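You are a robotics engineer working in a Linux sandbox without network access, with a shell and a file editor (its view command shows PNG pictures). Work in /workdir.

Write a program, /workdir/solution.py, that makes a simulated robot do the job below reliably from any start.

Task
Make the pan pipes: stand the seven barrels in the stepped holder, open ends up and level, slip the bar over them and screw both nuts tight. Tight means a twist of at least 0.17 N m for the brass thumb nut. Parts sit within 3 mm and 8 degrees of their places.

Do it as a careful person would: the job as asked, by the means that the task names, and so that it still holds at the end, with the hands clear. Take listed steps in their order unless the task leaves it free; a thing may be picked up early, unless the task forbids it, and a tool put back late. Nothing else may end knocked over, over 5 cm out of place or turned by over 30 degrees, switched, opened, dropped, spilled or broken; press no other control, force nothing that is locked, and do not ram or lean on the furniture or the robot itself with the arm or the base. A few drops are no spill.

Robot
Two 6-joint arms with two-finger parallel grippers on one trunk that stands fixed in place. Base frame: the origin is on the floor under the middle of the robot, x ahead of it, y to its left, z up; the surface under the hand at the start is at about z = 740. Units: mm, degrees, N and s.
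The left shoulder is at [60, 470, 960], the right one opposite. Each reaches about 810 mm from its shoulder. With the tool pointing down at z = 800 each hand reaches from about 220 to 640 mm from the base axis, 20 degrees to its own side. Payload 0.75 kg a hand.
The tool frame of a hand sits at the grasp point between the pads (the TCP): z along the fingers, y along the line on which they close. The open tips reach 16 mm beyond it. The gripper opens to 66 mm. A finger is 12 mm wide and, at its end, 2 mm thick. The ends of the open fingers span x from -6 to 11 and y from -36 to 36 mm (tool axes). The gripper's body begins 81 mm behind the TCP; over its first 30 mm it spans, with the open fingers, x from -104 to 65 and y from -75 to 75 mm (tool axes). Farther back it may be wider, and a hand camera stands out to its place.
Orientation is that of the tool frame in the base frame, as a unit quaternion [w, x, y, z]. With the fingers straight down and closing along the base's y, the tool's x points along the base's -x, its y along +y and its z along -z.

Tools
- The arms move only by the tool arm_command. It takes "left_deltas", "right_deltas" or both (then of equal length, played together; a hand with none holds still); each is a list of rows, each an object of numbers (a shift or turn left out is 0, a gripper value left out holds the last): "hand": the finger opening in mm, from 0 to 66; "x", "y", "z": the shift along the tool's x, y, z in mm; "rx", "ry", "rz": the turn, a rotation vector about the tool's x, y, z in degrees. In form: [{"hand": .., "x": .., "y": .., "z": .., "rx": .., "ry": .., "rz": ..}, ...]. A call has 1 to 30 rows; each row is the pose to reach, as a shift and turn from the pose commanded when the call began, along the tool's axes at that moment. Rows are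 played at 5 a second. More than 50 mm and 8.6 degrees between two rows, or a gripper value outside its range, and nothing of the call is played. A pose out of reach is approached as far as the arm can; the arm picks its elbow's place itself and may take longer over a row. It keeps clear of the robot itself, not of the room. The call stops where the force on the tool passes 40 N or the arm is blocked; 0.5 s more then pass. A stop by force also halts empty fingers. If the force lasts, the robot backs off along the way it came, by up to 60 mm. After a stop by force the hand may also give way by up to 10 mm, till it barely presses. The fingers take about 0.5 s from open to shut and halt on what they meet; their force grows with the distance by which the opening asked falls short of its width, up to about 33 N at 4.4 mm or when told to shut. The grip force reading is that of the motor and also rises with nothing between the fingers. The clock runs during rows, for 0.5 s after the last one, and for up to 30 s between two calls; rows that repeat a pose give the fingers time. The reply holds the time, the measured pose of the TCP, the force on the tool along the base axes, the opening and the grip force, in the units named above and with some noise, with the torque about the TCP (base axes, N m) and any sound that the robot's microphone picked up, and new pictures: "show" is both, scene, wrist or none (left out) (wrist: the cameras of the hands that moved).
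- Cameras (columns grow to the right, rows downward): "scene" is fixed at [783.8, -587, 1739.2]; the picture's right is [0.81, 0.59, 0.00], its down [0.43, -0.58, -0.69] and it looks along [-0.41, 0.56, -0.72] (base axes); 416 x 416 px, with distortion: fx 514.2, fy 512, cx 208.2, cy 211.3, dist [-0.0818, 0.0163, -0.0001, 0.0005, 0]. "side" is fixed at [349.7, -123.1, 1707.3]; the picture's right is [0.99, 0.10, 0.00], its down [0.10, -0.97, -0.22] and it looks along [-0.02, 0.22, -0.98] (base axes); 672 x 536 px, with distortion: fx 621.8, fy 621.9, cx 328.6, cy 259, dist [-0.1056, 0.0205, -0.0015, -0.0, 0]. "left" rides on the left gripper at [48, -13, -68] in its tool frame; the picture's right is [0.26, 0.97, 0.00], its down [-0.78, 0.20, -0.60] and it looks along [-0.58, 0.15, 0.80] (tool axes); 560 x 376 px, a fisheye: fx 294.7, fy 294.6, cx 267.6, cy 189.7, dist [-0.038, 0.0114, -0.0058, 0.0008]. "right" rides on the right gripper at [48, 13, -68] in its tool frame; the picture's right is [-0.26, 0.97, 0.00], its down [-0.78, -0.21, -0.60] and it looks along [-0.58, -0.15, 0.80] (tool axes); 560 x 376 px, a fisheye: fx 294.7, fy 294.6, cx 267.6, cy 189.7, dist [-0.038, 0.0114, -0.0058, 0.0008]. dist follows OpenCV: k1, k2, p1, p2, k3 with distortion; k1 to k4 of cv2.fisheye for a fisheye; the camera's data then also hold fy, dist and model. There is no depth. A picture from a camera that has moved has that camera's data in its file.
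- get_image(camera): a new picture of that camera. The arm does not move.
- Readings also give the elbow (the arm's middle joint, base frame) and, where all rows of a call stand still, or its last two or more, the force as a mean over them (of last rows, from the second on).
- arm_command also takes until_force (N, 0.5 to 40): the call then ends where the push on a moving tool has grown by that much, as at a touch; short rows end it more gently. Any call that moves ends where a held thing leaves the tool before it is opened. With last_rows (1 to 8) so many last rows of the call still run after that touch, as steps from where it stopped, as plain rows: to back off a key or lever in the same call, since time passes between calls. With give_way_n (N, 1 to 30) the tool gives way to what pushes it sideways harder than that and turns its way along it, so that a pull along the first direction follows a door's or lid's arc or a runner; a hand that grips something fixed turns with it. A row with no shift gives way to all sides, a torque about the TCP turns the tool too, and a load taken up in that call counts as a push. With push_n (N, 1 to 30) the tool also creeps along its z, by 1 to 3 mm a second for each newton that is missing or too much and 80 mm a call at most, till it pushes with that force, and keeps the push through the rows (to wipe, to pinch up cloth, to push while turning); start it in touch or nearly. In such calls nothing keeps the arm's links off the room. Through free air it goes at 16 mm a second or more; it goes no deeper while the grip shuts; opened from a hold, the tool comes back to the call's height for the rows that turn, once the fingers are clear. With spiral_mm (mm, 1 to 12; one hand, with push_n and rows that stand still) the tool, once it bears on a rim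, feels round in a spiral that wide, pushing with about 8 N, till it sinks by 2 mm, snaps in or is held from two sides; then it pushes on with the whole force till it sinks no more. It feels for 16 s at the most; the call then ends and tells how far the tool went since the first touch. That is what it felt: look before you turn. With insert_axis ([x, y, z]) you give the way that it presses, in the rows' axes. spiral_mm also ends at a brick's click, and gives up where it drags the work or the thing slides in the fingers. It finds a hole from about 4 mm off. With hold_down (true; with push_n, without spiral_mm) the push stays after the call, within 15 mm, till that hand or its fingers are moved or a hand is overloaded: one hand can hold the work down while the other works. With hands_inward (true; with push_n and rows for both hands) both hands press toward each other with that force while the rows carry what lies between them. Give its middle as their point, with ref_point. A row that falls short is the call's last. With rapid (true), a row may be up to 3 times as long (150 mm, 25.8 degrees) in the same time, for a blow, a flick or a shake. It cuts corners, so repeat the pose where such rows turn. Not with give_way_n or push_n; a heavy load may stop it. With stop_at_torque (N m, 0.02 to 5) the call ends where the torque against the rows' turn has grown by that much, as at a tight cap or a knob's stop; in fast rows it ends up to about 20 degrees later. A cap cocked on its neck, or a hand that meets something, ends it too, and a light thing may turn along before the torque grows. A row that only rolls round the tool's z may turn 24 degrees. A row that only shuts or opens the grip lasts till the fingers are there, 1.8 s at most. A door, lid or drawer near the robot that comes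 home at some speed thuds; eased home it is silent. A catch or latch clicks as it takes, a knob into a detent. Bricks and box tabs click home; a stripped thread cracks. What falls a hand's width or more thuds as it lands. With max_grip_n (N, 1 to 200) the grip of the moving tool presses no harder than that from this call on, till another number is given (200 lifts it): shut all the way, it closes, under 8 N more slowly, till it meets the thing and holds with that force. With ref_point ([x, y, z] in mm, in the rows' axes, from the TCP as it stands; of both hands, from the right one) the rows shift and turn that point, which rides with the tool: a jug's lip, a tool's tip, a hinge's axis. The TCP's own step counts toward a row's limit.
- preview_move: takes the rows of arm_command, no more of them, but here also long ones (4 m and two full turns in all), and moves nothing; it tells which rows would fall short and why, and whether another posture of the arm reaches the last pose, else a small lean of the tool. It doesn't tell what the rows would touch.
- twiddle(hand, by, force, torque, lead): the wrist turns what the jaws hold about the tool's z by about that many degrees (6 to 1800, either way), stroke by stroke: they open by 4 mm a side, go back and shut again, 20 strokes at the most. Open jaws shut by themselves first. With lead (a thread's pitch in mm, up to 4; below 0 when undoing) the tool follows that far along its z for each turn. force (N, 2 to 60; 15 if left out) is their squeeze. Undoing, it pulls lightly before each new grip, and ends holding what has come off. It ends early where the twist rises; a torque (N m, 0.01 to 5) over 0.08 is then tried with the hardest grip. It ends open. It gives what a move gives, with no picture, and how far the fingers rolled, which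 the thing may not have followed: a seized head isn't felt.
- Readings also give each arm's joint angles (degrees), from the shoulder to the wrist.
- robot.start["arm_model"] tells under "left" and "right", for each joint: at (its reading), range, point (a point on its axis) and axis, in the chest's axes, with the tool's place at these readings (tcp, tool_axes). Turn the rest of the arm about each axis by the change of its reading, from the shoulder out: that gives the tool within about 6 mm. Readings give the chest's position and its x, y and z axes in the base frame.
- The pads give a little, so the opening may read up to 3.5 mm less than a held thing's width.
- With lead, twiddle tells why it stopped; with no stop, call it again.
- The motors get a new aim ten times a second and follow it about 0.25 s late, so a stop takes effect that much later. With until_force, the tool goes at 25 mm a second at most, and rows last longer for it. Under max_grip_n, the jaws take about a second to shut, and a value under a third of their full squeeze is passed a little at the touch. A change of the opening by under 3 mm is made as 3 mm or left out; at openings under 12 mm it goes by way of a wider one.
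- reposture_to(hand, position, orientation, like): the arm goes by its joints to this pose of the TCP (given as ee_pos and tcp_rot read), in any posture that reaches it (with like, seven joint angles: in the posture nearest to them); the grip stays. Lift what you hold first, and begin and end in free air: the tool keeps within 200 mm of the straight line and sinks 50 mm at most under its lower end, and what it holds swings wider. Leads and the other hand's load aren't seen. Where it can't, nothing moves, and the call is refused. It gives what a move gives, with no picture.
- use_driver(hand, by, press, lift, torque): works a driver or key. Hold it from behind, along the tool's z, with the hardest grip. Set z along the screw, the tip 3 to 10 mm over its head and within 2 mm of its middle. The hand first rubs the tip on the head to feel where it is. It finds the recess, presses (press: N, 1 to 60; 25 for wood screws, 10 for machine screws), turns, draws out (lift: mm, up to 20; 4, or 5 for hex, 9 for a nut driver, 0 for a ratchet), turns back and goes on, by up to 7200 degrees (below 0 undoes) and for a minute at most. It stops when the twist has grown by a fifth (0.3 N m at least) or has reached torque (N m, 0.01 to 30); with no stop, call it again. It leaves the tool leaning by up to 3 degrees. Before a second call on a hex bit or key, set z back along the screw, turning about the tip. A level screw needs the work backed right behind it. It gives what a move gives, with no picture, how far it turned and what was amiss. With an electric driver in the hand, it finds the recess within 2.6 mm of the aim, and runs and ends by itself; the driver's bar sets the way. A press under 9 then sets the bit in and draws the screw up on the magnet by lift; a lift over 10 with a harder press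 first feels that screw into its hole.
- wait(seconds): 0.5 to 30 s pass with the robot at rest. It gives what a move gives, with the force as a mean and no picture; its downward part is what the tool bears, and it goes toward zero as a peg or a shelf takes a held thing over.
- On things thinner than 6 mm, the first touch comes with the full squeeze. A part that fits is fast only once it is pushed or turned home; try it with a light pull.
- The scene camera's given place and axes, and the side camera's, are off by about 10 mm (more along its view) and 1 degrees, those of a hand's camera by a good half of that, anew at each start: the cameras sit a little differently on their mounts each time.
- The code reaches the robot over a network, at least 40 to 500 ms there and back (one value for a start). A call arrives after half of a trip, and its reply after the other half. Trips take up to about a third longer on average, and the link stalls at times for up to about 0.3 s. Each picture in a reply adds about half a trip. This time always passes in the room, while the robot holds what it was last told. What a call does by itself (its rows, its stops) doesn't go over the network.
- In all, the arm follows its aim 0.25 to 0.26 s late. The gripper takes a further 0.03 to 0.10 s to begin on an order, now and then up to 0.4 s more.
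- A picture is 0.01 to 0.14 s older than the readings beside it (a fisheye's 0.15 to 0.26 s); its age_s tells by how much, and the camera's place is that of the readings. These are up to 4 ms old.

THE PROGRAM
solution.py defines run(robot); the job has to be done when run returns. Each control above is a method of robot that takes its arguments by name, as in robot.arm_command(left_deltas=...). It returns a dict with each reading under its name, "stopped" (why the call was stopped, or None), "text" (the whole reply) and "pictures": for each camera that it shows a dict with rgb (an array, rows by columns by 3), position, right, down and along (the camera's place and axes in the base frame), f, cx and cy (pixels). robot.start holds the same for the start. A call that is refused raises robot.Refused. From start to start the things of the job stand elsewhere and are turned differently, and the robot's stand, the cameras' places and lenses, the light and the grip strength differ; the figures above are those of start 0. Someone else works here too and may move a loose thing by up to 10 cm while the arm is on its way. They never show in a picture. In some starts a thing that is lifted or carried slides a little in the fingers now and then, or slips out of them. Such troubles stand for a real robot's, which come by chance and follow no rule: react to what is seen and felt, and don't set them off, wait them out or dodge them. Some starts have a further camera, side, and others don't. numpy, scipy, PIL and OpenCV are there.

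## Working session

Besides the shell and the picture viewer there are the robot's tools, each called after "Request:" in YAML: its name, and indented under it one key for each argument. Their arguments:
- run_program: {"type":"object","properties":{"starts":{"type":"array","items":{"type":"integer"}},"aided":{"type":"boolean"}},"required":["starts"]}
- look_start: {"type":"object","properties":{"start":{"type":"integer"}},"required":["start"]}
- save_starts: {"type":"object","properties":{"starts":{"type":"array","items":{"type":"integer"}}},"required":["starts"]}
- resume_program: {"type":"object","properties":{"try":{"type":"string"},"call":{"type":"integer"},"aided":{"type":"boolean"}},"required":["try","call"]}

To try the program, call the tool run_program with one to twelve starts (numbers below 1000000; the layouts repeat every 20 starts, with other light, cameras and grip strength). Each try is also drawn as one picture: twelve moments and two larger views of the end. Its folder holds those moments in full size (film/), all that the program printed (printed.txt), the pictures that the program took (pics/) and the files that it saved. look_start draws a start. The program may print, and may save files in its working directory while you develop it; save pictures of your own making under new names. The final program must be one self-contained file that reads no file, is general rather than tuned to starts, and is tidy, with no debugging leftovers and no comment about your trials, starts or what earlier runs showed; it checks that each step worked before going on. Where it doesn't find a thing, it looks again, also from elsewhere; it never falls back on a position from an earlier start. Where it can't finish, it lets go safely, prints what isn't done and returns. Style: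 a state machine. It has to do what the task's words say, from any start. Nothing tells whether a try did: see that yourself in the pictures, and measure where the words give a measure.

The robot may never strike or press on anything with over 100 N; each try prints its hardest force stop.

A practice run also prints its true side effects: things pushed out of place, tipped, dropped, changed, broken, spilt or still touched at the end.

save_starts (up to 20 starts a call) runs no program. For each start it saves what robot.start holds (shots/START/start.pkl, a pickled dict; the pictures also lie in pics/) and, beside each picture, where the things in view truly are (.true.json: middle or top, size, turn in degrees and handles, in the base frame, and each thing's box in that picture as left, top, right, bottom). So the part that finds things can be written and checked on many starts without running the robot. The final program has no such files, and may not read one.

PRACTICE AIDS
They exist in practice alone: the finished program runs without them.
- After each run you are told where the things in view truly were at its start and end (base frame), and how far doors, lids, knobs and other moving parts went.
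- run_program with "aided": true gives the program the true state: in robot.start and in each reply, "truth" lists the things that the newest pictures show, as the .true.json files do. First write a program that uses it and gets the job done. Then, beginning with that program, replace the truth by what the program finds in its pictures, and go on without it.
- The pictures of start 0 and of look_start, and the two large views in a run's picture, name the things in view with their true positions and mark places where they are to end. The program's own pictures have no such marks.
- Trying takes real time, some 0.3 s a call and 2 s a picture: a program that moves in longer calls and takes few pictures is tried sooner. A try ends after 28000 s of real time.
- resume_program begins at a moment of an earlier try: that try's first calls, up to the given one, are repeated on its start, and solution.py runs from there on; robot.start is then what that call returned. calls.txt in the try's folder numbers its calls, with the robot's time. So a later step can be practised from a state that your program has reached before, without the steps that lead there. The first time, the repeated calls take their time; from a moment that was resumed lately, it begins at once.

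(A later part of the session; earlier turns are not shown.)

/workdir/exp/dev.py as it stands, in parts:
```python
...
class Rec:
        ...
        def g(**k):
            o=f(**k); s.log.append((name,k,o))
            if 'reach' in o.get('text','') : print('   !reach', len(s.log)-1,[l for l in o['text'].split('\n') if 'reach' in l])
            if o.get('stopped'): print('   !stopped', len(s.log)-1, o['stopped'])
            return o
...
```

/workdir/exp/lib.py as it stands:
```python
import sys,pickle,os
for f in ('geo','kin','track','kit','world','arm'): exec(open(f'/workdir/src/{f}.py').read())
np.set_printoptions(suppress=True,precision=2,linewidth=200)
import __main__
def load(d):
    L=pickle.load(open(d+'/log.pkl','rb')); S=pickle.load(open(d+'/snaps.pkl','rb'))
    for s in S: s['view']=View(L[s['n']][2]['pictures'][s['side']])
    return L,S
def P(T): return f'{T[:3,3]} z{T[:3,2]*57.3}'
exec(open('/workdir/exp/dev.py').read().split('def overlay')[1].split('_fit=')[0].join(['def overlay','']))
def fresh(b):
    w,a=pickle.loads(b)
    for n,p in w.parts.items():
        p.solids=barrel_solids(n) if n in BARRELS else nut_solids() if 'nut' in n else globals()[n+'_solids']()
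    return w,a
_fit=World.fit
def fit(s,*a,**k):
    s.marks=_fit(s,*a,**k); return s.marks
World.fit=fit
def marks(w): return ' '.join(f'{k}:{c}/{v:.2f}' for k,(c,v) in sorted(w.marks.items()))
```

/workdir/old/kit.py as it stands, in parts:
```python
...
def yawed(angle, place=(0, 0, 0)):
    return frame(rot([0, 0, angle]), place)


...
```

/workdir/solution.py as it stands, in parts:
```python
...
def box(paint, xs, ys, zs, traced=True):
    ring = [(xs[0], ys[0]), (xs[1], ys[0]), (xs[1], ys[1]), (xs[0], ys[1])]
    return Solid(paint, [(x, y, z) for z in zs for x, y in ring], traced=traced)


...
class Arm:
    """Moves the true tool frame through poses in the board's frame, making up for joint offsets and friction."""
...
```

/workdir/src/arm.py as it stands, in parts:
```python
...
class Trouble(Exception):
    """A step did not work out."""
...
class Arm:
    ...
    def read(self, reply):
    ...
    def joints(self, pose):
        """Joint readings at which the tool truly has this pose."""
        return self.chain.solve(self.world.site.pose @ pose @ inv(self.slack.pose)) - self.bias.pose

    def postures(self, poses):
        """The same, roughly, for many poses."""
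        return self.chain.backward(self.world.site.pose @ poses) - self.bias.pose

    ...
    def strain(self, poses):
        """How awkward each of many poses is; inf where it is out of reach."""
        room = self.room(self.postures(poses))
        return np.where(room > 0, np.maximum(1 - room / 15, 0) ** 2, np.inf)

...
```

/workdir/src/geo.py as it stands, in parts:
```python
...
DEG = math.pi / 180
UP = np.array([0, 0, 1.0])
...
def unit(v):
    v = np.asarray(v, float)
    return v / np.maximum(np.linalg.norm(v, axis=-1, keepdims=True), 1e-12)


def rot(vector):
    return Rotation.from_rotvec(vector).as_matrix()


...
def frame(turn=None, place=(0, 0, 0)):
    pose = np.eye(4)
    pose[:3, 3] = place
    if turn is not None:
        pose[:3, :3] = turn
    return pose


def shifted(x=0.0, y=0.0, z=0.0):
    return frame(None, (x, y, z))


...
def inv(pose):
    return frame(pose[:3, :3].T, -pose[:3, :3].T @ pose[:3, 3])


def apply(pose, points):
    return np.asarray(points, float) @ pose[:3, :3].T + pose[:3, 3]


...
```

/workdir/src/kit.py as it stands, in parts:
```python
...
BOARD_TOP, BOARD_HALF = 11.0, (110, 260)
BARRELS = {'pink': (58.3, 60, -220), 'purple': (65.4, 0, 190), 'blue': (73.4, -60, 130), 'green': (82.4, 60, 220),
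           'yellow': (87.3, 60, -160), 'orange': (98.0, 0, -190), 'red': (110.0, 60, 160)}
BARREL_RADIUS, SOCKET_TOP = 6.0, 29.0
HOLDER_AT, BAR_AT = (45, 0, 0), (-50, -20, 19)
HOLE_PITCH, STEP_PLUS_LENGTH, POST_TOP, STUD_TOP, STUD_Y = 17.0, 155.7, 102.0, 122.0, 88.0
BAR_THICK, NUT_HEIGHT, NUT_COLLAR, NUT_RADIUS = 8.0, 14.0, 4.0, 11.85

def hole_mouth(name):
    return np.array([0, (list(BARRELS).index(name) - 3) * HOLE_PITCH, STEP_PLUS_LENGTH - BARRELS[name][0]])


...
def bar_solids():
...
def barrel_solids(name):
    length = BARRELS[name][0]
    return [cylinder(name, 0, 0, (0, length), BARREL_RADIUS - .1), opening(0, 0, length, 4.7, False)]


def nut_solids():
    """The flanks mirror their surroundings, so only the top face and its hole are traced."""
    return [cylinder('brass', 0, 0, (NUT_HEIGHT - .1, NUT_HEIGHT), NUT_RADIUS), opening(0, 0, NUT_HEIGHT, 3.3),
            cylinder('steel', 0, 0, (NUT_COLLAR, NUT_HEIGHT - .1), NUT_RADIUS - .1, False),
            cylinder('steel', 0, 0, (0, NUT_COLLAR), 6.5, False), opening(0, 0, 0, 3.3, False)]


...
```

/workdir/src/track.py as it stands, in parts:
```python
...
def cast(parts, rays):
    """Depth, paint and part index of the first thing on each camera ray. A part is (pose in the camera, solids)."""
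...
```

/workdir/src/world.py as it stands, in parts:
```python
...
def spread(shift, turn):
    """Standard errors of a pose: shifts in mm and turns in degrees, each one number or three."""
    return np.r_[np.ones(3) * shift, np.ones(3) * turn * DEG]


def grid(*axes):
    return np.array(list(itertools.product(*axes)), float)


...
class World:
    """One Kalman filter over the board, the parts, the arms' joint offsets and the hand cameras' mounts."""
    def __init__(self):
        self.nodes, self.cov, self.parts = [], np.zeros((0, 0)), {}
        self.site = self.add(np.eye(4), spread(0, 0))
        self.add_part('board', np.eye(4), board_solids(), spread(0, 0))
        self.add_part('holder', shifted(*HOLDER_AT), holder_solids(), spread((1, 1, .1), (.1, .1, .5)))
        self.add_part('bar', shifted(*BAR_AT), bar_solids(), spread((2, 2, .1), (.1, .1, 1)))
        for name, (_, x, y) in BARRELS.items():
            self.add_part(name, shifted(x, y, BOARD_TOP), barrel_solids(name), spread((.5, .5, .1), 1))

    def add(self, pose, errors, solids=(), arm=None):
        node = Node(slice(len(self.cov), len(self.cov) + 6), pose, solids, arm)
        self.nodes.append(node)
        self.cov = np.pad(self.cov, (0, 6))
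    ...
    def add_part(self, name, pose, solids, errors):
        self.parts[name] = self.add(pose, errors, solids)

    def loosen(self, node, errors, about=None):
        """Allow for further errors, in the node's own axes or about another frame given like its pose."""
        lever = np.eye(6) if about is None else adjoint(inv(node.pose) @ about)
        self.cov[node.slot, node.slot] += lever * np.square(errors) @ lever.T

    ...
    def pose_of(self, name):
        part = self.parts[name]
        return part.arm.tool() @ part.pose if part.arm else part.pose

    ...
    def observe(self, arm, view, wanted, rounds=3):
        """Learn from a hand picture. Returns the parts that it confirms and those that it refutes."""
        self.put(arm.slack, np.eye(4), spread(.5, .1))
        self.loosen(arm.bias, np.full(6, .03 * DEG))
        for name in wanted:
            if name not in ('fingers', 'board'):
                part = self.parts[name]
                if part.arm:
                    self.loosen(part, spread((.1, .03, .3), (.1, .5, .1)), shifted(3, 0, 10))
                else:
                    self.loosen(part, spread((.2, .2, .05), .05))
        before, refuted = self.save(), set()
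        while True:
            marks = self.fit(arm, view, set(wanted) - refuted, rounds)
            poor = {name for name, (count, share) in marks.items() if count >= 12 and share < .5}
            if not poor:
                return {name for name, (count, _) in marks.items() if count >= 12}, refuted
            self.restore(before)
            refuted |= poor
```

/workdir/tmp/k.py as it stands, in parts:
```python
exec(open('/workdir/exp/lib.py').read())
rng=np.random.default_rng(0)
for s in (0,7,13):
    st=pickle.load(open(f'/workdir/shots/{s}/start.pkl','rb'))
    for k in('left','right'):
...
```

```bash
cd /workdir && cat > src/plan.py <<'E'
# ---------------------------------------------------------------- choosing hand poses

SAFE_Z = 146.0
MARGINS = (1, 4, 8)
PAD = np.array([3.6, 0, 12.5])
BASE_SLAB = box('steel', (-200, 185), (-700, 700), (740, 845))
ROLLS = np.array([yawed(angle) for angle in np.radians(np.arange(0, 360, 15))])


def hand_pose(place, azimuth, tilt=0.0):
    """Fingers down, the camera on the side away from azimuth; with tilt they point toward azimuth."""
    return yawed(azimuth, place) @ frame(rot([0, -tilt, 0]) @ np.diag([-1.0, 1, -1]))


def hand_outline(width):
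    """Points on the hand in the tool frame, each with the index of the margin that it keeps."""
    groups = [grid((-22, 2, 26), np.linspace(-76, 76, 9), (-79, -101), [2]),
              grid((-45, -65, -85, -104), (-22, 0, 22), [-98], [2]), grid([-116], (-22, 0, 22), [-120], [2]),
              grid((-35, 0, 35), (-35, 0, 35), np.arange(-120, -240, -28), [2])]
    groups += [grid([x], (-25, 0, 25), [z], [2]) for x, z in ((42, -62), (56, -66), (66, -82), (65, -108))]
    for z in (15.4, 10, 4, -3, -11, -20, -30, -42, -55, -68):
        low, high, inner, outer = (np.interp(-z, (-15.4, 25, 50), ends) for ends in
                                   ((-1.4, -16, -25), (8.6, 16.2, 28), (0, 4, 4), (1.6, 20.5, 25)))
        ys = np.outer((-1, 1), width / 2 + np.array([inner, outer])).ravel()
        groups.append(grid(np.linspace(low, high, 4), ys, [z], [int(z < 0)]))
    points = np.vstack(groups)
    return points[:, :3], points[:, 3].astype(int)


def along_axis(axis, place):
    """A frame with this z axis and a level y axis."""
    side = unit(np.cross(UP, axis)) if abs(axis[2]) < .99999 else np.array([0, 1.0, 0])
    return frame(np.stack([np.cross(side, axis), side, axis], 1), place)


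class Piece:
    """How a part is held and where it belongs. A grip is a tool pose in the part's frame, with a cost."""

    def __init__(self, solids, seat, lead_in, width, grips, drops=(0,), symmetric=True, steepest=90):
        self.solids, self.seat, self.lead_in, self.width, self.symmetric = solids, seat, lead_in, width, symmetric
        self.grips, self.grip_costs = (np.array(column) for column in zip(*grips))
        self.drops, self.steepest = drops, steepest * DEG
        self.rolls = ROLLS if symmetric else ROLLS[:1]
        self.corners = np.vstack([solid.corners for solid in solids])
        self.middle = (self.corners.min(0) + self.corners.max(0)) / 2
        self.radius = np.linalg.norm(self.corners - self.middle, axis=1).max()
        self.opening, self.parted = width + 16, width + 8

    def bottom(self, pose):
        return apply(pose, self.corners)[:, 2].min()

    def resting(self, axis, place):
        """Its pose with this axis, its middle over place and its lowest point at that height."""
        pose = along_axis(axis, place) @ shifted(*-self.middle)
        return shifted(z=place[2] - self.bottom(pose)) @ pose


def all_pieces():
    pieces = {}
    for name in reversed(BARRELS):
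        length, mouth = BARRELS[name][0], hole_mouth(name)
        grips = [(hand_pose((0, 0, length - below), 0, tilt * DEG) @ shifted(-PAD[0], 0, -8), cost)
                 for below, cost in ((12, 0), (6, .4)) for tilt in range(-130, 131, 10)]
        pieces[name] = Piece(barrel_solids(name), shifted(*mouth - UP * HOLE_DEPTH), HOLE_DEPTH, 12, grips, (2, 9, 16))
    grips = [(hand_pose((0, 0, z), azimuth * DEG, tilt * DEG) @ shifted(*-PAD), cost)
             for z, cost in ((3.5, 0), (5.5, .2)) for azimuth in (-90, 90) for tilt in range(-35, 36, 5)]
    pieces['bar'] = Piece(bar_solids(), shifted(z=POST_TOP), 27, 27.6, grips, symmetric=False)
    grips = [(hand_pose((0, 0, z), 0, tilt * DEG) @ shifted(*-PAD), cost)
             for z, cost in ((5, 0), (7, .1), (9, .2)) for tilt in range(-180, 180, 10)]
    for name, y in NUTS.items():
        pieces[name] = Piece(nut_solids(), shifted(0, y, STUD_TOP - 6), 6, 23.7, grips, steepest=36)
    return pieces


PIECES = all_pieces()


class Terrain:
    """The heights of all that stands about, in cells of a millimetre."""

    HALF = 700

    def __init__(self, world, without=None):
        tops = [apply(inv(world.site.pose), BASE_SLAB.corners)]
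        for name, part in world.parts.items():
            if part.known and not part.arm and name != without:
                tops += [apply(part.pose, solid.corners) for solid in part.solids]
        self.heights = np.zeros((2 * self.HALF, 2 * self.HALF), np.uint8)
        for corners in sorted(tops, key=lambda corners: corners[:, 2].max()):
            outline = cv2.convexHull(np.rint(corners[:, :2] + self.HALF).astype(np.int32))
            cv2.fillConvexPoly(self.heights, outline, round(corners[:, 2].max()))
        discs = [cv2.getStructuringElement(cv2.MORPH_ELLIPSE, (2 * m + 3, 2 * m + 3)) for m in MARGINS]
        self.padded = np.array([cv2.dilate(self.heights, disc) + m for disc, m in zip(discs, MARGINS)])

    def cells(self, points):
        cells = np.clip(np.rint(points[..., :2] + self.HALF).astype(int), 0, 2 * self.HALF - 1)
        return cells[..., 1], cells[..., 0]

    def under(self, points):
        return self.heights[self.cells(points)]

    def clearance(self, tools, width):
        """For each tool pose, the hand's least height over the padded terrain and its lowest point."""
        points, margins = hand_outline(width)
        points = points @ tools[:, :3, :3].transpose(0, 2, 1) + tools[:, None, :3, 3]
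        return (points[..., 2] - self.padded[(margins, *self.cells(points))]).min(1), points[..., 2].min(1)

    def rate(self, arm, tools, width, load_bottom=np.inf):
        """The cost of bringing the hand straight down to each of these poses; inf where that can't be done."""
        cost = arm.strain(tools)
        reached = np.isfinite(cost)
        tools = tools[reached]
        clearance, lowest = self.clearance(tools, width)
        raised = tools.copy()
        raised[:, 2, 3] += np.maximum(SAFE_Z - np.minimum(lowest, load_bottom), 0)
        leaning = (np.arccos(np.clip(-tools[:, 2, 2], -1, 1)) / (45 * DEG)) ** 2 + 10 * tools[:, 2, 1] ** 2
        cost[reached] += np.where(clearance < 0, np.inf, .5 * arm.strain(raised) + leaning)
        return cost

    def free_spots(self, radius):
        """Level places on the board with this much room round them, spread out."""
        room = cv2.distanceTransform((self.heights == BOARD_TOP).astype(np.uint8), cv2.DIST_L2, 5)
        places, spots = grid(range(-100, 101, 10), range(-250, 251, 10), [BOARD_TOP]), []
        for place in places[np.argsort(-room[self.cells(places)])]:
            if room[self.cells(place)] >= radius and all(np.linalg.norm(place - spot) > 70 for spot in spots):
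                spots.append(place)
        return spots[:8]


class Berth:
    """A pose at which a part is taken or let go, and the cheapest way to have it there for each arm and grip."""

    def __init__(self, terrain, arms, piece, pose, kind, grips=None):
        self.pose, self.kind, grips = pose, kind, piece.grips if grips is None else grips
        if kind == 'seat':
            ways = [(shifted(z=drop) @ roll, drop / 25) for drop in piece.drops for roll in piece.rolls]
        else:
            leans = (0, -14, 14) if kind == 'rest' and piece.radius < 20 else (0,)
            ways = [(roll @ frame(rot([0, lean * DEG, 0]), piece.middle) @ shifted(*-piece.middle), abs(lean) / 20)
                    for lean in leans for roll in piece.rolls]
        poses, extra = (np.array(column) for column in zip(*ways))
        poses = pose @ poses
        if kind == 'rest':
            poses[:, 2, 3] += [piece.bottom(pose) + .5 - piece.bottom(way) for way in poses]
        tools = (poses @ grips[:, None]).reshape(-1, 4, 4)
        width = piece.opening if kind == 'take' else piece.parted
        costs = np.array([terrain.rate(arm, tools, width, piece.bottom(pose)) for arm in arms])
        if kind == 'seat':
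            costs[:, -tools[:, 2, 2] < math.cos(piece.steepest)] = np.inf
        costs = costs.reshape(len(arms), len(grips), len(ways)) + extra
        self.costs, self.ways = costs.min(2), (inv(pose) @ poses)[costs.argmin(2)]


def resting_poses(terrain, piece):
    """Where a part may be set down for a new grip."""
    if not piece.symmetric:
        return [shifted(*BAR_AT)]
    level = [roll[:3, 0] for roll in ROLLS[::3]]
    poses = [piece.resting(axis, spot) for spot in terrain.free_spots(22) for axis in level + [UP] * (piece.radius < 20)]
    return [pose for pose in poses if (terrain.under(apply(pose, piece.corners)) == BOARD_TOP).all()]


def route(terrain, arms, piece, start, seat):
    """The first move on the cheapest way to the seat: the arm, its tool pose in the part's frame, and where to let go."""
    take, puts = Berth(terrain, arms, piece, start, 'take'), [Berth(terrain, arms, piece, seat, 'seat')]
    onward = np.zeros(1)
    if np.isinf(take.costs + puts[0].costs).all():
        rests = resting_poses(terrain, piece)
        puts += [Berth(terrain, arms, piece, pose, 'rest') for pose in rests]
        takes = [Berth(terrain, arms, piece, pose, 'take') for pose in rests]
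        moves = np.array([[(a.costs + b.costs + piece.grip_costs).min() + 10 for b in puts] for a in takes])
        onward = np.r_[0, np.full(len(rests), np.inf)]
        for _ in range(3 if rests else 0):
            onward[1:] = (moves + onward).min(1)
    costs = np.array([take.costs + put.costs + piece.grip_costs + rest for put, rest in zip(puts, onward)])
    if np.isinf(costs).all():
        raise Trouble('no grip reaches it')
    put, arm, grip = np.unravel_index(costs.argmin(), costs.shape)
    return arms[arm], take.ways[arm, grip] @ piece.grips[grip], puts[put]


def viewpoint(terrain, arms, target, scenery, avoid=(), floor=SAFE_Z):
    """The arm and the tool pose, no lower than floor, that show a point best, and not from the directions in avoid."""
    best = (np.inf, None, None)
    for arm in arms:
        tools = np.array([hand_pose((0, 0, 0), azimuth * DEG, tilt * DEG)
                          for azimuth in range(0, 360, 15) for tilt in (-30, -15, 0, 15, 30, 45)])
        sights = tools[:, :3, :3] @ unit(arm.mount.pose[:3, 2] + (0, 0, 1))
        eyes = tools[:, :3, :3] @ arm.mount.pose[:3, 3]
        distances = (floor - terrain.clearance(tools, 66)[1] + eyes[:, 2] - target[2]) / -sights[:, 2]
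        distances = np.maximum(distances, 130)
        tools[:, :3, 3] = target - sights * distances[:, None] - eyes
        hidden = cast([(shifted(*-target) @ pose, solids) for pose, solids in scenery], -sights)[0]
        costs = arm.strain(tools) + distances / 100 + 4 * np.isfinite(hidden) + 6 * (sights[:, 2] + .85) ** 2
        costs += abs(arm.postures(tools) - arm.q).sum(1) * .1
        for sight in avoid:
            costs += 3 * np.exp((sights @ sight - 1) / .15)
        if costs.min() < best[0]:
            best = (costs.min(), arm, tools[costs.argmin()])
    return best[1:]


E
python3 - <<'E'
s=open('/workdir/src/kit.py').read()
s=s.replace("BAR_THICK, NUT_HEIGHT,","HOLE_DEPTH, NUTS = 26.7, {'left nut': STUD_Y, 'right nut': -STUD_Y}\nBAR_THICK, NUT_HEIGHT,")
open('/workdir/src/kit.py','w').write(s)
s=open('/workdir/src/world.py').read()
s=s.replace("""spread((.5, .5, .1), 1))
""","""spread((.5, .5, .1), 1))
        for name, y in NUTS.items():
            self.add_part(name, shifted(0, 2.5 * y, BOARD_TOP), nut_solids(), spread(0, 0))
            self.parts[name].known = False
""")
s=s.replace("""        self.loosen(arm.bias, np.full(6, .03 * DEG))
""","""        self.loosen(arm.bias, .03 * DEG + .002 * abs(arm.q - arm.q_seen))
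        arm.q_seen = arm.q
""")
open('/workdir/src/world.py','w').write(s)
E
sed -i "s/('geo','kin','track','kit','world','arm')/('geo','kin','track','kit','world','arm','blob','plan')/" exp/lib.py
cat > tmp/p1.py <<'E'
exec(open('/workdir/exp/lib.py').read())
import json,time
class R: pass
def load_start(s):
    r=R(); r.start=pickle.load(open(f'/workdir/shots/{s}/start.pkl','rb')); th=json.load(open(f'/workdir/shots/{s}/pics/000_scene.true.json'))['things']
    b=np.array([t for t in th if 'board' in t['name']][0]['centre'],float); b[2]=740
    w=World(); arms=[Arm(r,w,k) for k in('left','right')]; w.site.pose=shifted(*b); return w,arms,th,b
def show(arm,T):
    q=arm.joints(T)/DEG; tilt=math.acos(np.clip(-T[2,2],-1,1))/DEG*(-1 if T[2,0]>0 else 1)
    return f'{arm.side[0]} th{tilt:4.0f} az{math.atan2(T[0,1]*-1,T[1,1])/DEG:5.0f} room{arm.room(q*DEG):3.0f} j456 {q[3]:.0f},{q[4]:.0f},{q[5]:.0f}'
if __name__=='__main__' and len(sys.argv)<2:
  for s in (0,1,2,3,4,10):
    w,arms,th,b=load_start(s); print('start',s,b)
    for t in th:
        if 'nut' in t['name']:
            c=np.array(t['centre'])-b; n='left nut' if c[1]>0 else 'right nut'; w.put(w.parts[n],shifted(c[0],c[1],c[2]-7),spread(1,1))
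    for name,piece in PIECES.items():
        t=time.time(); ter=Terrain(w,name); seat=w.pose_of('holder')@piece.seat
        try: arm,g,put=route(ter,arms,piece,w.pose_of(name),seat)
        except Trouble as e: print(name,e); continue
        P0=w.pose_of(name); B=Berth(ter,[arm],piece,put.pose,put.kind,g[None])
        print(f'  {name:9s} {time.time()-t:.2f}s',show(arm,P0@g),'->',put.kind,show(arm,put.pose@B.ways[0,0]@g),'drop %.0f'%B.ways[0,0][2,3],'tip %.0f'%apply(g,PAD)[2], '%.1f'%B.costs[0,0])
        w.parts[name].pose=seat
E
python3 tmp/p1.py
```

```text
start 0 [398.  95. 740.]
  red       0.07s l th   0 az   -0 room 35 j456 0,62,28 -> seat l th   0 az   -0 room 27 j456 0,70,40 drop 2 tip 94 0.1
  orange    0.06s l th -30 az  105 room 11 j456 13,45,154 -> seat l th -30 az   90 room 27 j456 36,47,99 drop 2 tip 82 0.5
  yellow    0.05s l th -40 az  105 room 12 j456 32,33,131 -> seat l th -40 az   90 room 25 j456 52,45,85 drop 2 tip 72 0.9
  green     0.05s l th   0 az   -0 room 35 j456 0,55,21 -> seat l th   0 az   90 room 20 j456 0,75,134 drop 2 tip 66 0.1
  blue      0.05s l th   0 az   -0 room 27 j456 0,47,41 -> seat l th   0 az   90 room 18 j456 0,77,135 drop 2 tip 57 0.1
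  purple    0.04s l th -10 az -150 room 21 j456 -14,41,-106 -> seat l th -10 az   90 room 20 j456 8,67,131 drop 2 tip 49 0.1
  pink      0.04s r th -30 az  -75 room 21 j456 37,53,82 -> seat r th -30 az -105 room 16 j456 18,47,145 drop 2 tip 42 0.5
  bar       0.02s l th   0 az  -90 room 20 j456 -0,56,-36 -> seat l th   0 az  -90 room 19 j456 -0,75,-45 drop 0 tip 4 0.0
  left nut  0.04s l th   0 az   -0 room 23 j456 0,51,22 -> seat l th   0 az   -0 room 31 j456 0,68,37 drop 0 tip 5 0.0
  right nut 0.04s r th -20 az   90 room 24 j456 -12,62,-26 -> seat r th -20 az -165 room 15 j456 -15,63,-134 drop 0 tip 5 0.2
start 1 [398.  45. 740.]
  red       0.05s l th   0 az   -0 room 30 j456 0,65,33 -> seat l th   0 az  165 room 16 j456 -0,75,-151 drop 2 tip 94 0.1
  orange    0.05s r th -40 az  -75 room 32 j456 53,52,67 -> seat r th -40 az -105 room 14 j456 27,36,138 drop 2 tip 83 0.9
  yellow    0.04s r th -30 az  -75 room 23 j456 35,57,86 -> seat r th -30 az -105 room 13 j456 16,49,148 drop 2 tip 71 0.6
  green     0.04s l th -10 az -150 room 29 j456 -12,49,-111 -> seat l th -10 az   90 room 18 j456 8,69,133 drop 2 tip 66 0.1
  blue      0.04s l th -10 az -150 room 28 j456 -13,48,-89 -> seat l th -10 az   90 room 15 j456 7,72,135 drop 2 tip 57 0.3
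  purple    0.04s l th -20 az -150 room 23 j456 -29,43,-84 -> seat l th -20 az   90 room 17 j456 16,61,129 drop 2 tip 49 0.3
  pink      0.04s r th -20 az  -75 room 25 j456 25,53,88 -> seat r th -20 az -105 room 19 j456 11,56,147 drop 2 tip 42 0.3
  bar       0.02s l th  -5 az   90 room 17 j456 3,55,144 -> seat l th  -5 az   90 room 14 j456 4,75,136 drop 0 tip 4 0.0
  left nut  0.03s l th   0 az   -0 room 18 j456 0,56,28 -> seat l th   0 az   -0 room 25 j456 0,72,41 drop 0 tip 5 0.0
  right nut 0.04s r th -10 az   -0 room 30 j456 8,51,33 -> seat r th -10 az  -75 room 16 j456 9,75,118 drop 0 tip 5 0.0
start 2 [448.  45. 740.]
  red       0.04s l th -10 az -150 room 26 j456 -10,64,-111 -> seat l th -10 az  165 room 16 j456 -5,66,-151 drop 2 tip 94 0.2
  orange    0.04s r th -50 az  135 room 15 j456 -49,80,-58 -> seat r th -50 az -105 room 10 j456 46,32,118 drop 2 tip 83 1.4
  yellow    0.04s r th -40 az  165 room 19 j456 -49,51,-85 -> seat r th -40 az -105 room  9 j456 28,42,134 drop 2 tip 72 1.1
  green     0.04s l th -20 az -150 room 28 j456 -24,48,-103 -> seat l th -20 az   90 room 14 j456 17,66,124 drop 2 tip 66 0.5
  blue      0.04s l th -30 az -150 room 32 j456 -39,52,-68 -> seat l th -30 az   90 room 15 j456 28,57,116 drop 2 tip 58 0.5
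  purple    0.03s l th -30 az -150 room 25 j456 -43,45,-75 -> seat l th -30 az   90 room 12 j456 27,59,118 drop 2 tip 50 0.6
  pink      0.03s r th -30 az  -75 room 17 j456 35,60,79 -> seat r th -30 az -105 room 16 j456 21,49,136 drop 2 tip 42 0.5
  bar       0.02s l th -15 az   90 room 16 j456 13,48,131 -> seat l th -15 az   90 room 11 j456 12,71,127 drop 0 tip 4 0.2
  left nut  0.03s l th   0 az   -0 room 25 j456 0,45,34 -> seat l th   0 az   -0 room 16 j456 0,80,38 drop 0 tip 5 0.0
  right nut 0.03s r th -10 az  -75 room 20 j456 13,51,86 -> seat r th -10 az -165 room  9 j456 -5,77,-148 drop 0 tip 5 0.4
start 3 [348.  45. 740.]
  red       0.05s l th   0 az   -0 room 37 j456 0,60,37 -> seat l th   0 az   -0 room 27 j456 0,70,48 drop 2 tip 94 0.1
  orange    0.05s r th  30 az   -0 room 19 j456 -43,39,92 -> seat r th  30 az   75 room 16 j456 13,46,-26 drop 2 tip 82 0.5
  yellow    0.05s r th -20 az  -75 room 30 j456 24,52,99 -> seat r th -20 az -105 room  9 j456 8,59,158 drop 2 tip 71 0.7
  green     0.05s l th   0 az   -0 room 32 j456 0,52,30 -> seat l th   0 az   90 room 20 j456 0,76,142 drop 2 tip 66 0.1
  blue      0.05s l th   0 az   -0 room 27 j456 0,47,52 -> seat l th   0 az   90 room 16 j456 0,78,143 drop 2 tip 57 0.1
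  purple    0.05s l th -10 az -150 room 22 j456 -15,42,-94 -> seat l th -10 az   90 room 20 j456 7,67,139 drop 2 tip 49 0.1
  pink      0.05s r th -10 az  -75 room 29 j456 13,49,103 -> seat r th -10 az  -75 room 17 j456 9,71,124 drop 2 tip 42 0.1
  bar       0.02s l th   0 az  -90 room 18 j456 -0,58,-28 -> seat l th   0 az  -90 room 18 j456 -0,76,-38 drop 0 tip 4 0.0
  left nut  0.04s l th   0 az  -45 room 15 j456 -0,35,-1 -> seat l th   0 az  -45 room 32 j456 -0,67,0 drop 0 tip 5 0.0
  right nut 0.04s r th   0 az   45 room 10 j456 0,30,-1 -> seat r th   0 az   45 room 18 j456 0,78,7 drop 0 tip 5 0.0
start 4 [398. 145. 740.]
  red       0.05s l th   0 az   -0 room 38 j456 0,59,22 -> seat l th   0 az   -0 room 32 j456 0,66,35 drop 2 tip 94 0.1
  orange    0.05s l th  20 az  -60 room 15 j456 2,54,-4 -> seat l th  20 az   75 room 25 j456 -18,80,124 drop 2 tip 82 0.3
  yellow    0.04s l th -20 az  150 room 11 j456 -9,56,-153 -> seat l th -20 az -105 room 21 j456 -17,83,-55 drop 2 tip 71 0.3
  green     0.04s l th   0 az   -0 room 33 j456 0,53,15 -> seat l th   0 az   90 room 27 j456 0,69,130 drop 2 tip 66 0.1
  blue      0.05s l th   0 az   -0 room 24 j456 0,44,35 -> seat l th   0 az   90 room 25 j456 0,71,131 drop 2 tip 57 0.1
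  purple    0.04s l th   0 az   -0 room 25 j456 0,45,22 -> seat l th   0 az   90 room 23 j456 0,73,133 drop 2 tip 49 0.1
  pink      0.04s r th -40 az  -75 room 15 j456 49,55,77 -> seat r th -40 az -105 room 12 j456 25,38,141 drop 2 tip 43 0.9
  bar       0.01s l th   0 az  -90 room 26 j456 -0,50,-40 -> seat l th   0 az  -90 room 26 j456 -0,69,-49 drop 0 tip 4 0.0
  left nut  0.03s l th -10 az  -75 room 18 j456 -11,40,-36 -> seat l th -10 az -150 room 38 j456 -11,58,-108 drop 0 tip 5 0.0
  right nut 0.03s r th  30 az  105 room 19 j456 49,39,-112 -> seat r th  30 az   45 room 15 j456 -7,46,14 drop 0 tip 7 0.4
start 10 [348.  95. 740.]
  red       0.05s l th   0 az   -0 room 37 j456 0,57,31 -> seat l th   0 az   -0 room 33 j456 0,65,44 drop 2 tip 94 0.1
  orange    0.05s l th  30 az  -75 room 16 j456 11,40,-21 -> seat l th  30 az  -90 room 22 j456 37,42,-80 drop 2 tip 82 0.5
  yellow    0.04s l th  30 az  -45 room 14 j456 -11,40,21 -> seat l th  30 az  -90 room 22 j456 36,42,-77 drop 2 tip 71 0.5
  green     0.04s l th   0 az   -0 room 30 j456 0,50,24 -> seat l th   0 az   90 room 28 j456 0,69,138 drop 2 tip 66 0.1
  blue      0.04s l th   0 az   -0 room 23 j456 0,44,47 -> seat l th   0 az   90 room 25 j456 0,71,139 drop 2 tip 57 0.1
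  purple    0.05s l th   0 az   -0 room 23 j456 0,43,32 -> seat l th   0 az   90 room 22 j456 0,73,141 drop 2 tip 49 0.1
  pink      0.04s r th  20 az  -75 room 16 j456 -16,77,132 -> seat r th  20 az   75 room 16 j456 8,58,-23 drop 2 tip 42 0.3
  bar       0.02s l th   0 az  -90 room 24 j456 -0,52,-31 -> seat l th   0 az  -90 room 26 j456 -0,69,-41 drop 0 tip 4 0.0
  left nut  0.04s l th -10 az  -75 room 16 j456 -8,40,-24 -> seat l th -10 az -150 room 39 j456 -11,59,-98 drop 0 tip 5 0.0
  right nut 0.03s r th -10 az -165 room 13 j456 -6,49,-152 -> seat r th -10 az -165 room 16 j456 -7,72,-135 drop 0 tip 5 0.0
```

```bash
cd /workdir && python3 - <<'E'
s=open('src/plan.py').read()
a=s.index('class Berth:'); b=s.index('def viewpoint')
s=s[:a]+'''class Berth:
    """A pose at which a part is taken or let go, and the cheapest way to have it there for each arm and grip.

    Its kind is take, lay (on a level place) or fit (into something, the last lead_in mm of the way).
    """

    def __init__(self, terrain, arms, piece, grips, pose, kind, lead_in=0):
        self.pose, self.kind, self.lead_in = pose, kind, lead_in
        if kind == 'fit':
            ways = [(shifted(z=drop) @ roll, drop / 25) for drop in piece.drops for roll in piece.rolls
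                    if drop <= max(lead_in - 8, 0)]
        else:
            leans = (0, -14, 14) if kind == 'lay' and piece.small else (0,)
            ways = [(roll @ frame(rot([0, lean * DEG, 0]), piece.middle) @ shifted(*-piece.middle), abs(lean) / 20)
                    for lean in leans for roll in piece.rolls]
        poses, extra = (np.array(column) for column in zip(*ways))
        poses = pose @ poses
        if kind == 'lay':
            poses[:, 2, 3] += [piece.bottom(pose) - piece.bottom(way) for way in poses]
        tools = (poses @ grips[:, None]).reshape(-1, 4, 4)
        width = piece.opening if kind == 'take' else piece.parted
        costs = np.array([terrain.rate(arm, tools, width, piece.bottom(pose)) for arm in arms])
        if kind == 'fit':
            costs[:, -tools[:, 2, 2] < math.cos(piece.steepest)] = np.inf
        costs = costs.reshape(len(arms), len(grips), len(ways)) + extra
        self.costs, self.ways = costs.min(2), (inv(pose) @ poses)[costs.argmin(2)]


def rests(terrain, piece):
    """Where and how a part may be set down for a new grip."""
    axes = [roll[:3, 0] for roll in ROLLS[::3]] + [UP] * piece.small if piece.symmetric else []
    poses = [piece.resting(axis, spot) for spot in terrain.free_spots(22) for axis in axes]
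    return piece.homes + [(pose, 'lay') for pose in poses if (terrain.under(apply(pose, piece.corners)) == BOARD_TOP).all()]


def route(terrain, arms, piece, seat, start, held=False):
    """The first move on the cheapest way to the seat, by way of rests if need be.

    It starts at a resting pose, or with a grip that is held. Returns the arm, its tool pose in the frame of start,
    the berth to go to and the part's pose in the berth's frame.
    """
    def berth(*place, grips=piece.grips):
        return Berth(terrain, arms, piece, grips, *place)

    def moves(takes, puts):
        return np.array([[(a.costs + b.costs + piece.grip_costs).min() for b in puts] for a in takes])

    grips = start[None] if held else piece.grips
    take = None if held else berth(start, 'take')
    first = 0 if held else take.costs + piece.grip_costs
    places, onward = [(seat, 'fit', piece.lead_in)], np.zeros(1)
    puts = [berth(*places[0], grips=grips)]
    if np.isinf(first + puts[0].costs).all():
        places += rests(terrain, piece)
        puts += [berth(*place, grips=grips) for place in places[1:]]
        costs = moves([berth(place[0], 'take') for place in places[1:]], [berth(*place) for place in places] if held else puts)
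        onward = np.r_[0, np.full(len(costs), 100 if held else np.inf)]
        for _ in range(3):
            onward[1:] = np.minimum(onward[1:], (costs + onward).min(1) + 10)
    costs = np.array([first + put.costs + rest for put, rest in zip(puts, onward)])
    if np.isinf(costs).all():
        raise Trouble('no grip takes it there')
    put, arm, grip = np.unravel_index(costs.argmin(), costs.shape)
    return arms[arm], start if held else take.ways[arm, grip] @ grips[grip], puts[put], puts[put].ways[arm, grip] @ grips[grip]


def longest_stroke(terrain, arms, piece, seated):
    """The arm, the tilt and the falling azimuths of the longest clockwise turn that can be given to a nut."""
    azimuths, best = np.radians(np.arange(360, -360, -4)), (0, None, None, None)
    for arm, tilt in itertools.product(arms, np.radians([0, 8, -8, 14, -14, 20, -20, 26, -26, 32, -32])):
        tools = np.array([turning_pose(seated, azimuth, tilt) for azimuth in azimuths])
        free, roomy = (np.isfinite(terrain.rate(arm, tools, width)) for width in (piece.width, piece.parted))
        runs = np.cumsum(~free)
        for run in set(runs[roomy]):
            first, last = np.flatnonzero(roomy & (runs == run))[[0, -1]]
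            worth = (last - first) / (1 + abs(tilt) / (20 * DEG))
            if worth > best[0]:
                best = (worth, arm, tilt, azimuths[first:last + 1])
    if best[0] < 3:
        raise Trouble('no hand has room to turn it')
    return best[1:]


def turning_pose(place, azimuth, tilt):
    return hand_pose(place + 5 * UP + 4 * abs(math.sin(tilt)) * UP, azimuth, tilt) @ shifted(*-PAD)


'''+s[b:]
s=s.replace('''    def __init__(self, solids, seat, lead_in, width, grips, drops=(0,), symmetric=True, steepest=90):
        self.solids, self.seat, self.lead_in, self.width, self.symmetric = solids, seat, lead_in, width, symmetric
''','''    def __init__(self, solids, seat, lead_in, width, grips, homes, drops=(0,), symmetric=True, steepest=90):
        self.solids, self.seat, self.lead_in, self.width, self.symmetric = solids, seat, lead_in, width, symmetric
''').replace("self.drops, self.steepest = drops, steepest * DEG","self.homes, self.drops, self.steepest = homes, drops, steepest * DEG")
s=s.replace("        self.opening, self.parted = width + 16, width + 8\n","        self.opening, self.parted, self.small = width + 16, width + 8, bool(self.radius < 20)\n")
s=s.replace("length, mouth = BARRELS[name][0], hole_mouth(name)","length, x, y = BARRELS[name]")
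s=s.replace("pieces[name] = Piece(barrel_solids(name), shifted(*mouth - UP * HOLE_DEPTH), HOLE_DEPTH, 12, grips, (2, 9, 16))",
"""pieces[name] = Piece(barrel_solids(name), shifted(*hole_mouth(name) - UP * HOLE_DEPTH), HOLE_DEPTH, 12, grips,
                             [(shifted(x, y, BOARD_TOP), 'fit', SOCKET_TOP - BOARD_TOP)], (2, 9, 16))""")
s=s.replace("27, 27.6, grips, symmetric=False)","27, 27.6, grips, [(shifted(*BAR_AT), 'lay')], symmetric=False)").replace("6, 23.7, grips, steepest=36)","6, 23.7, grips, [], steepest=36)")
open('src/plan.py','w').write(s)
E
cat > tmp/p2.py <<'E'
sys_argv=__import__('sys').argv; sys_argv.append('x')
exec(open('/workdir/tmp/p1.py').read())
for s in (0,1,2,3,4,10):
    w,arms,th,b=load_start(s); print('start',s,b)
    H=w.pose_of('holder')
    for name,piece in PIECES.items():
        if 'nut' not in name: w.parts[name].pose=H@piece.seat
    for name in NUTS:
        piece=PIECES[name]; t=time.time(); ter=Terrain(w,name); c=apply(H,[0,NUTS[name],110])
        arm,tilt,az=longest_stroke(ter,arms,piece,c); print(f'  {name} {time.time()-t:.1f}s',arm.side,tilt/DEG,az[[0,-1]]/DEG,(az[0]-az[-1])/DEG)
    for name,axis,place in [('right nut',[0,1,0],(-93,-273,0)),('right nut',[1,0,0],(149,-300,0)),('right nut',[.7,0,.7],(55,-290,0)),('left nut',[0,0,-1],(146,143,0)),('right nut',[0,0,-1],(0,-300,0))]:
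        piece=PIECES[name]; pose=piece.resting(unit(axis),np.array(place,float)); ter=Terrain(w,name); print('  ',name,axis,place)
        for k in range(5):
            t=time.time()
            try: arm,g,put,way=route(ter,arms,piece,H@piece.seat,pose)
            except Trouble as e: print('     ',e); break
            print(f'      {time.time()-t:.1f}s',show(arm,pose@g),'->',put.kind,put.pose[:3,3].round(),put.pose[:3,2].round(1),show(arm,put.pose@way)); pose=put.pose
            if put.kind=='fit': break
E
python3 tmp/p2.py
```

```text
start 0 [398.  95. 740.]
  left nut 0.2s left 0.0 [ 128. -188.] 316.0
  right nut 0.2s left 14.0 [   8. -112.] 120.00000000000001
   right nut [0, 1, 0] (-93, -273, 0)
      3.9s r th   0 az  -90 room 18 j456 0,38,139 -> lay [   0. -223.   23.] [-0. -1.  0.] r th   0 az   90 room 22 j456 -0,54,-45
      0.0s r th  60 az   90 room 16 j456 98,53,-151 -> fit [ 45. -88. 116.] [0. 0. 1.] r th -30 az -150 room 22 j456 -19,42,-143
   right nut [1, 0, 0] (149, -300, 0)
      4.0s r th -10 az -180 room 14 j456 -7,50,-145 -> lay [   0. -223.   23.] [-0. -1.  0.] r th -10 az   90 room 17 j456 -7,65,-38
      0.0s r th  60 az   90 room 16 j456 98,53,-151 -> fit [ 45. -88. 116.] [0. 0. 1.] r th -30 az -150 room 22 j456 -19,42,-143
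   right nut [0.7, 0, 0.7] (55, -290, 0)
      0.0s r th  15 az  180 room 13 j456 8,72,-152 -> fit [ 45. -88. 116.] [0. 0. 1.] r th -30 az -150 room 22 j456 -19,42,-143
   left nut [0, 0, -1] (146, 143, 0)
      3.8s l th  40 az  -75 room 17 j456 61,40,-109 -> lay [-55. 215.  23.] [-0.7 -0.7  0. ] l th -50 az   45 room 22 j456 39,73,26
      3.9s l th -50 az -135 room 20 j456 -60,58,-24 -> lay [ 20. 230.  11.] [0. 0. 1.] l th  40 az  -75 room 19 j456 76,39,-140
      0.0s l th   0 az   15 room 21 j456 0,41,37 -> fit [ 45.  88. 116.] [0. 0. 1.] l th   0 az   -0 room 31 j456 0,68,37
   right nut [0, 0, -1] (0, -300, 0)
      3.9s r th -40 az  -45 room 16 j456 39,69,43 -> lay [ -75. -215.   23.] [ 0.7 -0.7  0. ] r th  50 az  -45 room 12 j456 -44,79,139
      0.0s r th  60 az  135 room 12 j456 59,76,-143 -> fit [ 45. -88. 116.] [0. 0. 1.] r th -30 az -150 room 22 j456 -19,42,-143
start 1 [398.  45. 740.]
  left nut 0.2s left 0.0 [ 124. -208.] 332.0
  right nut 0.2s right 0.0 [ 212. -116.] 328.0
   right nut [0, 1, 0] (-93, -273, 0)
      3.7s r th -40 az   90 room 18 j456 -21,78,-22 -> lay [ -60. -150.   11.] [0. 0. 1.] r th  50 az   -0 room 23 j456 -81,48,140
      0.0s r th -10 az  -75 room 21 j456 13,41,114 -> fit [ 45. -88. 116.] [0. 0. 1.] r th -10 az  -75 room 16 j456 9,75,118
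   right nut [1, 0, 0] (149, -300, 0)
      3.9s r th  -0 az   -0 room 12 j456 0,62,24 -> lay [   0. -223.   23.] [-0. -1.  0.] r th  -0 az  -90 room 28 j456 0,48,130
      0.0s r th  60 az   90 room 13 j456 93,56,-154 -> fit [ 45. -88. 116.] [0. 0. 1.] r th -30 az -150 room 15 j456 -19,35,-145
   right nut [0.7, 0, 0.7] (55, -290, 0)
      0.0s r th -15 az   -0 room 16 j456 7,69,23 -> fit [ 45. -88. 116.] [0. 0. 1.] r th  30 az   -0 room 24 j456 -31,55,72
   left nut [0, 0, -1] (146, 143, 0)
      3.9s l th  40 az  -75 room 15 j456 60,38,-103 -> lay [-65. 205.  23.] [0.7 0.7 0. ] l th -50 az -135 room 25 j456 -54,63,-30
      3.9s l th  50 az -135 room 17 j456 44,71,-150 -> lay [-60. 210.  11.] [0. 0. 1.] l th -40 az   -0 room 17 j456 17,83,19
      0.0s l th   0 az   -0 room 16 j456 0,36,37 -> fit [ 45.  88. 116.] [0. 0. 1.] l th   0 az   -0 room 25 j456 0,72,41
   right nut [0, 0, -1] (0, -300, 0)
      3.8s r th -40 az  -45 room 18 j456 37,69,38 -> lay [ -75. -215.   23.] [ 0.7 -0.7  0. ] r th  50 az  -45 room 18 j456 -47,72,143
      0.0s r th  60 az  135 room 15 j456 55,77,-148 -> fit [ 45. -88. 116.] [0. 0. 1.] r th -30 az -150 room 16 j456 -19,36,-145
start 2 [448.  45. 740.]
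  left nut 0.2s left 0.0 [ 128. -188.] 316.0
  right nut 0.2s right 14.0 [96. -4.] 100.00000000000001
   right nut [0, 1, 0] (-93, -273, 0)
      3.4s r th   0 az  -90 room 18 j456 0,38,129 -> lay [   0. -223.   23.] [-0. -1.  0.] r th   0 az   90 room 21 j456 -0,55,-53
      0.0s r th  60 az   90 room 18 j456 86,57,-145 -> fit [ 45. -88. 116.] [0. 0. 1.] r th -30 az  180 room 18 j456 -29,56,-114
   right nut [1, 0, 0] (149, -300, 0)
      3.2s r th -10 az -180 room 10 j456 -5,53,-154 -> lay [   0. -223.   23.] [-0. -1.  0.] r th -10 az   90 room 17 j456 -8,65,-46
      0.0s r th  60 az   90 room 18 j456 86,57,-145 -> fit [ 45. -88. 116.] [0. 0. 1.] r th -30 az  180 room 18 j456 -29,56,-114
   right nut [0.7, 0, 0.7] (55, -290, 0)
      0.0s r th  15 az  180 room  9 j456 6,76,-158 -> fit [ 45. -88. 116.] [0. 0. 1.] r th -30 az  180 room 18 j456 -29,56,-114
   left nut [0, 0, -1] (146, 143, 0)
      3.1s l th -30 az  120 room 11 j456 33,35,117 -> lay [-60. 203.  23.] [0. 1. 0.] l th  46 az   90 room 13 j456 -29,87,150
      0.0s l th  60 az  -90 room  8 j456 85,60,-159 -> fit [ 45.  88. 116.] [0. 0. 1.] l th -30 az   60 room 16 j456 31,78,79
   right nut [0, 0, -1] (0, -300, 0)
      3.2s r th  50 az  -15 room 18 j456 -96,43,149 -> lay [ -65. -225.   23.] [-0.7  0.7  0. ] r th -40 az  -45 room 18 j456 41,67,46
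      0.0s r th  60 az  -45 room 11 j456 -55,80,142 -> fit [ 45. -88. 116.] [0. 0. 1.] r th -30 az  180 room 19 j456 -28,57,-115
start 3 [348.  45. 740.]
  left nut 0.2s left 0.0 [ 120. -212.] 332.0
  right nut 0.2s right 0.0 [ 216. -112.] 328.0
   right nut [0, 1, 0] (-93, -273, 0)
      3.8s r th  15 az  -90 room 23 j456 15,45,122 -> lay [ -75. -215.   23.] [ 0.7 -0.7  0. ] r th   0 az  135 room 19 j456 -0,39,-81
      0.0s r th  60 az  135 room 14 j456 59,72,-153 -> fit [ 45. -88. 116.] [0. 0. 1.] r th -30 az  -75 room 29 j456 33,54,99
   right nut [1, 0, 0] (149, -300, 0)
      4.0s r th  -0 az   -0 room 20 j456 0,54,26 -> lay [ -75. -215.   23.] [ 0.7 -0.7  0. ] r th  -0 az  -45 room 19 j456 0,39,98
      0.0s r th  60 az  135 room 14 j456 59,72,-153 -> fit [ 45. -88. 116.] [0. 0. 1.] r th -30 az  -75 room 29 j456 33,54,99
   right nut [0.7, 0, 0.7] (55, -290, 0)
      0.0s r th -25 az   -0 room 17 j456 12,74,22 -> fit [ 45. -88. 116.] [0. 0. 1.] r th  20 az   -0 room 27 j456 -20,60,67
   left nut [0, 0, -1] (146, 143, 0)
      3.9s l th  40 az  -90 room 18 j456 58,46,-115 -> lay [ 20. 237.  23.] [-0. -1.  0.] l th -50 az   90 room 17 j456 79,51,24
      4.2s l th   0 az   90 room 18 j456 0,38,121 -> lay [ 20. 223.  23.] [0. 1. 0.] l th   0 az  -90 room 19 j456 -0,39,-57
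      0.0s l th  60 az  -90 room  4 j456 84,60,-163 -> fit [ 45.  88. 116.] [0. 0. 1.] l th -30 az   15 room 18 j456 23,92,47
   right nut [0, 0, -1] (0, -300, 0)
      4.0s r th -40 az  -15 room 17 j456 24,78,25 -> lay [   0. -223.   23.] [-0. -1.  0.] r th  36 az  -90 room 15 j456 -20,84,152
      0.0s r th  60 az   90 room  4 j456 101,56,-163 -> fit [ 45. -88. 116.] [0. 0. 1.] r th -30 az  -75 room 28 j456 34,54,99
start 4 [398. 145. 740.]
  left nut 0.2s left 0.0 [ 132. -188.] 320.00000000000006
  right nut 0.2s left 0.0 [ 116. -188.] 304.0
   right nut [0, 1, 0] (-93, -273, 0)
      3.7s r th   0 az  -90 room 23 j456 0,43,144 -> lay [   0. -223.   23.] [-0. -1.  0.] r th   0 az   90 room 16 j456 -0,60,-41
      0.0s r th  60 az   90 room 18 j456 102,49,-147 -> fit [ 45. -88. 116.] [0. 0. 1.] r th -30 az -105 room 15 j456 16,49,147
   right nut [1, 0, 0] (149, -300, 0)
      3.8s r th -10 az -180 room  9 j456 -7,56,-141 -> lay [   0. -223.   23.] [-0. -1.  0.] r th -10 az   90 room 10 j456 -6,73,-36
      0.0s r th  60 az   90 room 18 j456 102,49,-147 -> fit [ 45. -88. 116.] [0. 0. 1.] r th -30 az -105 room 15 j456 16,49,147
   right nut [0.7, 0, 0.7] (55, -290, 0)
      0.0s r th  15 az  180 room  7 j456 9,77,-147 -> fit [ 45. -88. 116.] [0. 0. 1.] r th -30 az -105 room 15 j456 16,49,147
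   left nut [0, 0, -1] (146, 143, 0)
      3.8s l th  40 az  -75 room 18 j456 60,43,-114 -> lay [-60. 217.  23.] [-0. -1.  0.] l th -50 az   90 room 11 j456 68,54,18
      3.7s l th -40 az  -90 room 28 j456 -31,66,-26 -> lay [ 20. 230.  11.] [0. 0. 1.] l th  50 az  -90 room 18 j456 61,59,-149
      0.0s l th   0 az   15 room 19 j456 0,39,30 -> fit [ 45.  88. 116.] [0. 0. 1.] l th   0 az   -0 room 36 j456 0,64,31
   right nut [0, 0, -1] (0, -300, 0)
      3.7s r th -40 az  -60 room 18 j456 50,57,52 -> lay [ -75. -215.   23.] [ 0.7 -0.7  0. ] r th  36 az  -45 room 12 j456 -34,75,129
      0.0s r th  60 az  135 room  9 j456 61,75,-137 -> fit [ 45. -88. 116.] [0. 0. 1.] r th -30 az -105 room 15 j456 16,49,147
start 10 [348.  95. 740.]
  left nut 0.2s left 0.0 [ 124. -188.] 312.0
  right nut 0.2s left 0.0 [ 112. -220.] 332.0
   right nut [0, 1, 0] (-93, -273, 0)
      4.0s r th  15 az  -90 room 29 j456 15,49,128 -> lay [ -75. -215.   23.] [ 0.7 -0.7  0. ] r th   0 az  135 room 24 j456 -0,44,-77
      0.0s r th  60 az  135 room 17 j456 63,71,-148 -> fit [ 45. -88. 116.] [0. 0. 1.] r th -30 az -150 room 20 j456 -23,40,-135
   right nut [1, 0, 0] (149, -300, 0)
      3.8s r th   0 az -180 room 17 j456 -0,57,-148 -> lay [ -75. -215.   23.] [ 0.7 -0.7  0. ] r th   0 az  135 room 24 j456 -0,44,-77
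      0.0s r th  60 az  135 room 17 j456 63,71,-148 -> fit [ 45. -88. 116.] [0. 0. 1.] r th -30 az -150 room 20 j456 -23,40,-135
   right nut [0.7, 0, 0.7] (55, -290, 0)
      0.0s r th  25 az  180 room 14 j456 14,77,-153 -> fit [ 45. -88. 116.] [0. 0. 1.] r th -20 az -150 room 21 j456 -12,53,-146
   left nut [0, 0, -1] (146, 143, 0)
      4.1s l th  40 az  -75 room 16 j456 70,36,-120 -> lay [ 20. 237.  23.] [-0. -1.  0.] l th -50 az   90 room 16 j456 71,54,23
      4.0s l th   0 az   90 room 16 j456 0,36,114 -> lay [ 20. 223.  23.] [0. 1. 0.] l th   0 az  -90 room 16 j456 -0,36,-64
      0.0s l th  60 az  -90 room  4 j456 75,63,-163 -> fit [ 45.  88. 116.] [0. 0. 1.] l th -30 az  -75 room 19 j456 -14,99,-26
   right nut [0, 0, -1] (0, -300, 0)
      3.9s r th -40 az  -30 room 18 j456 34,71,36 -> lay [   0. -223.   23.] [-0. -1.  0.] r th  36 az  -90 room  7 j456 -18,92,152
      0.0s r th  60 az   90 room  7 j456 107,53,-160 -> fit [ 45. -88. 116.] [0. 0. 1.] r th -30 az -150 room 20 j456 -24,40,-134
```

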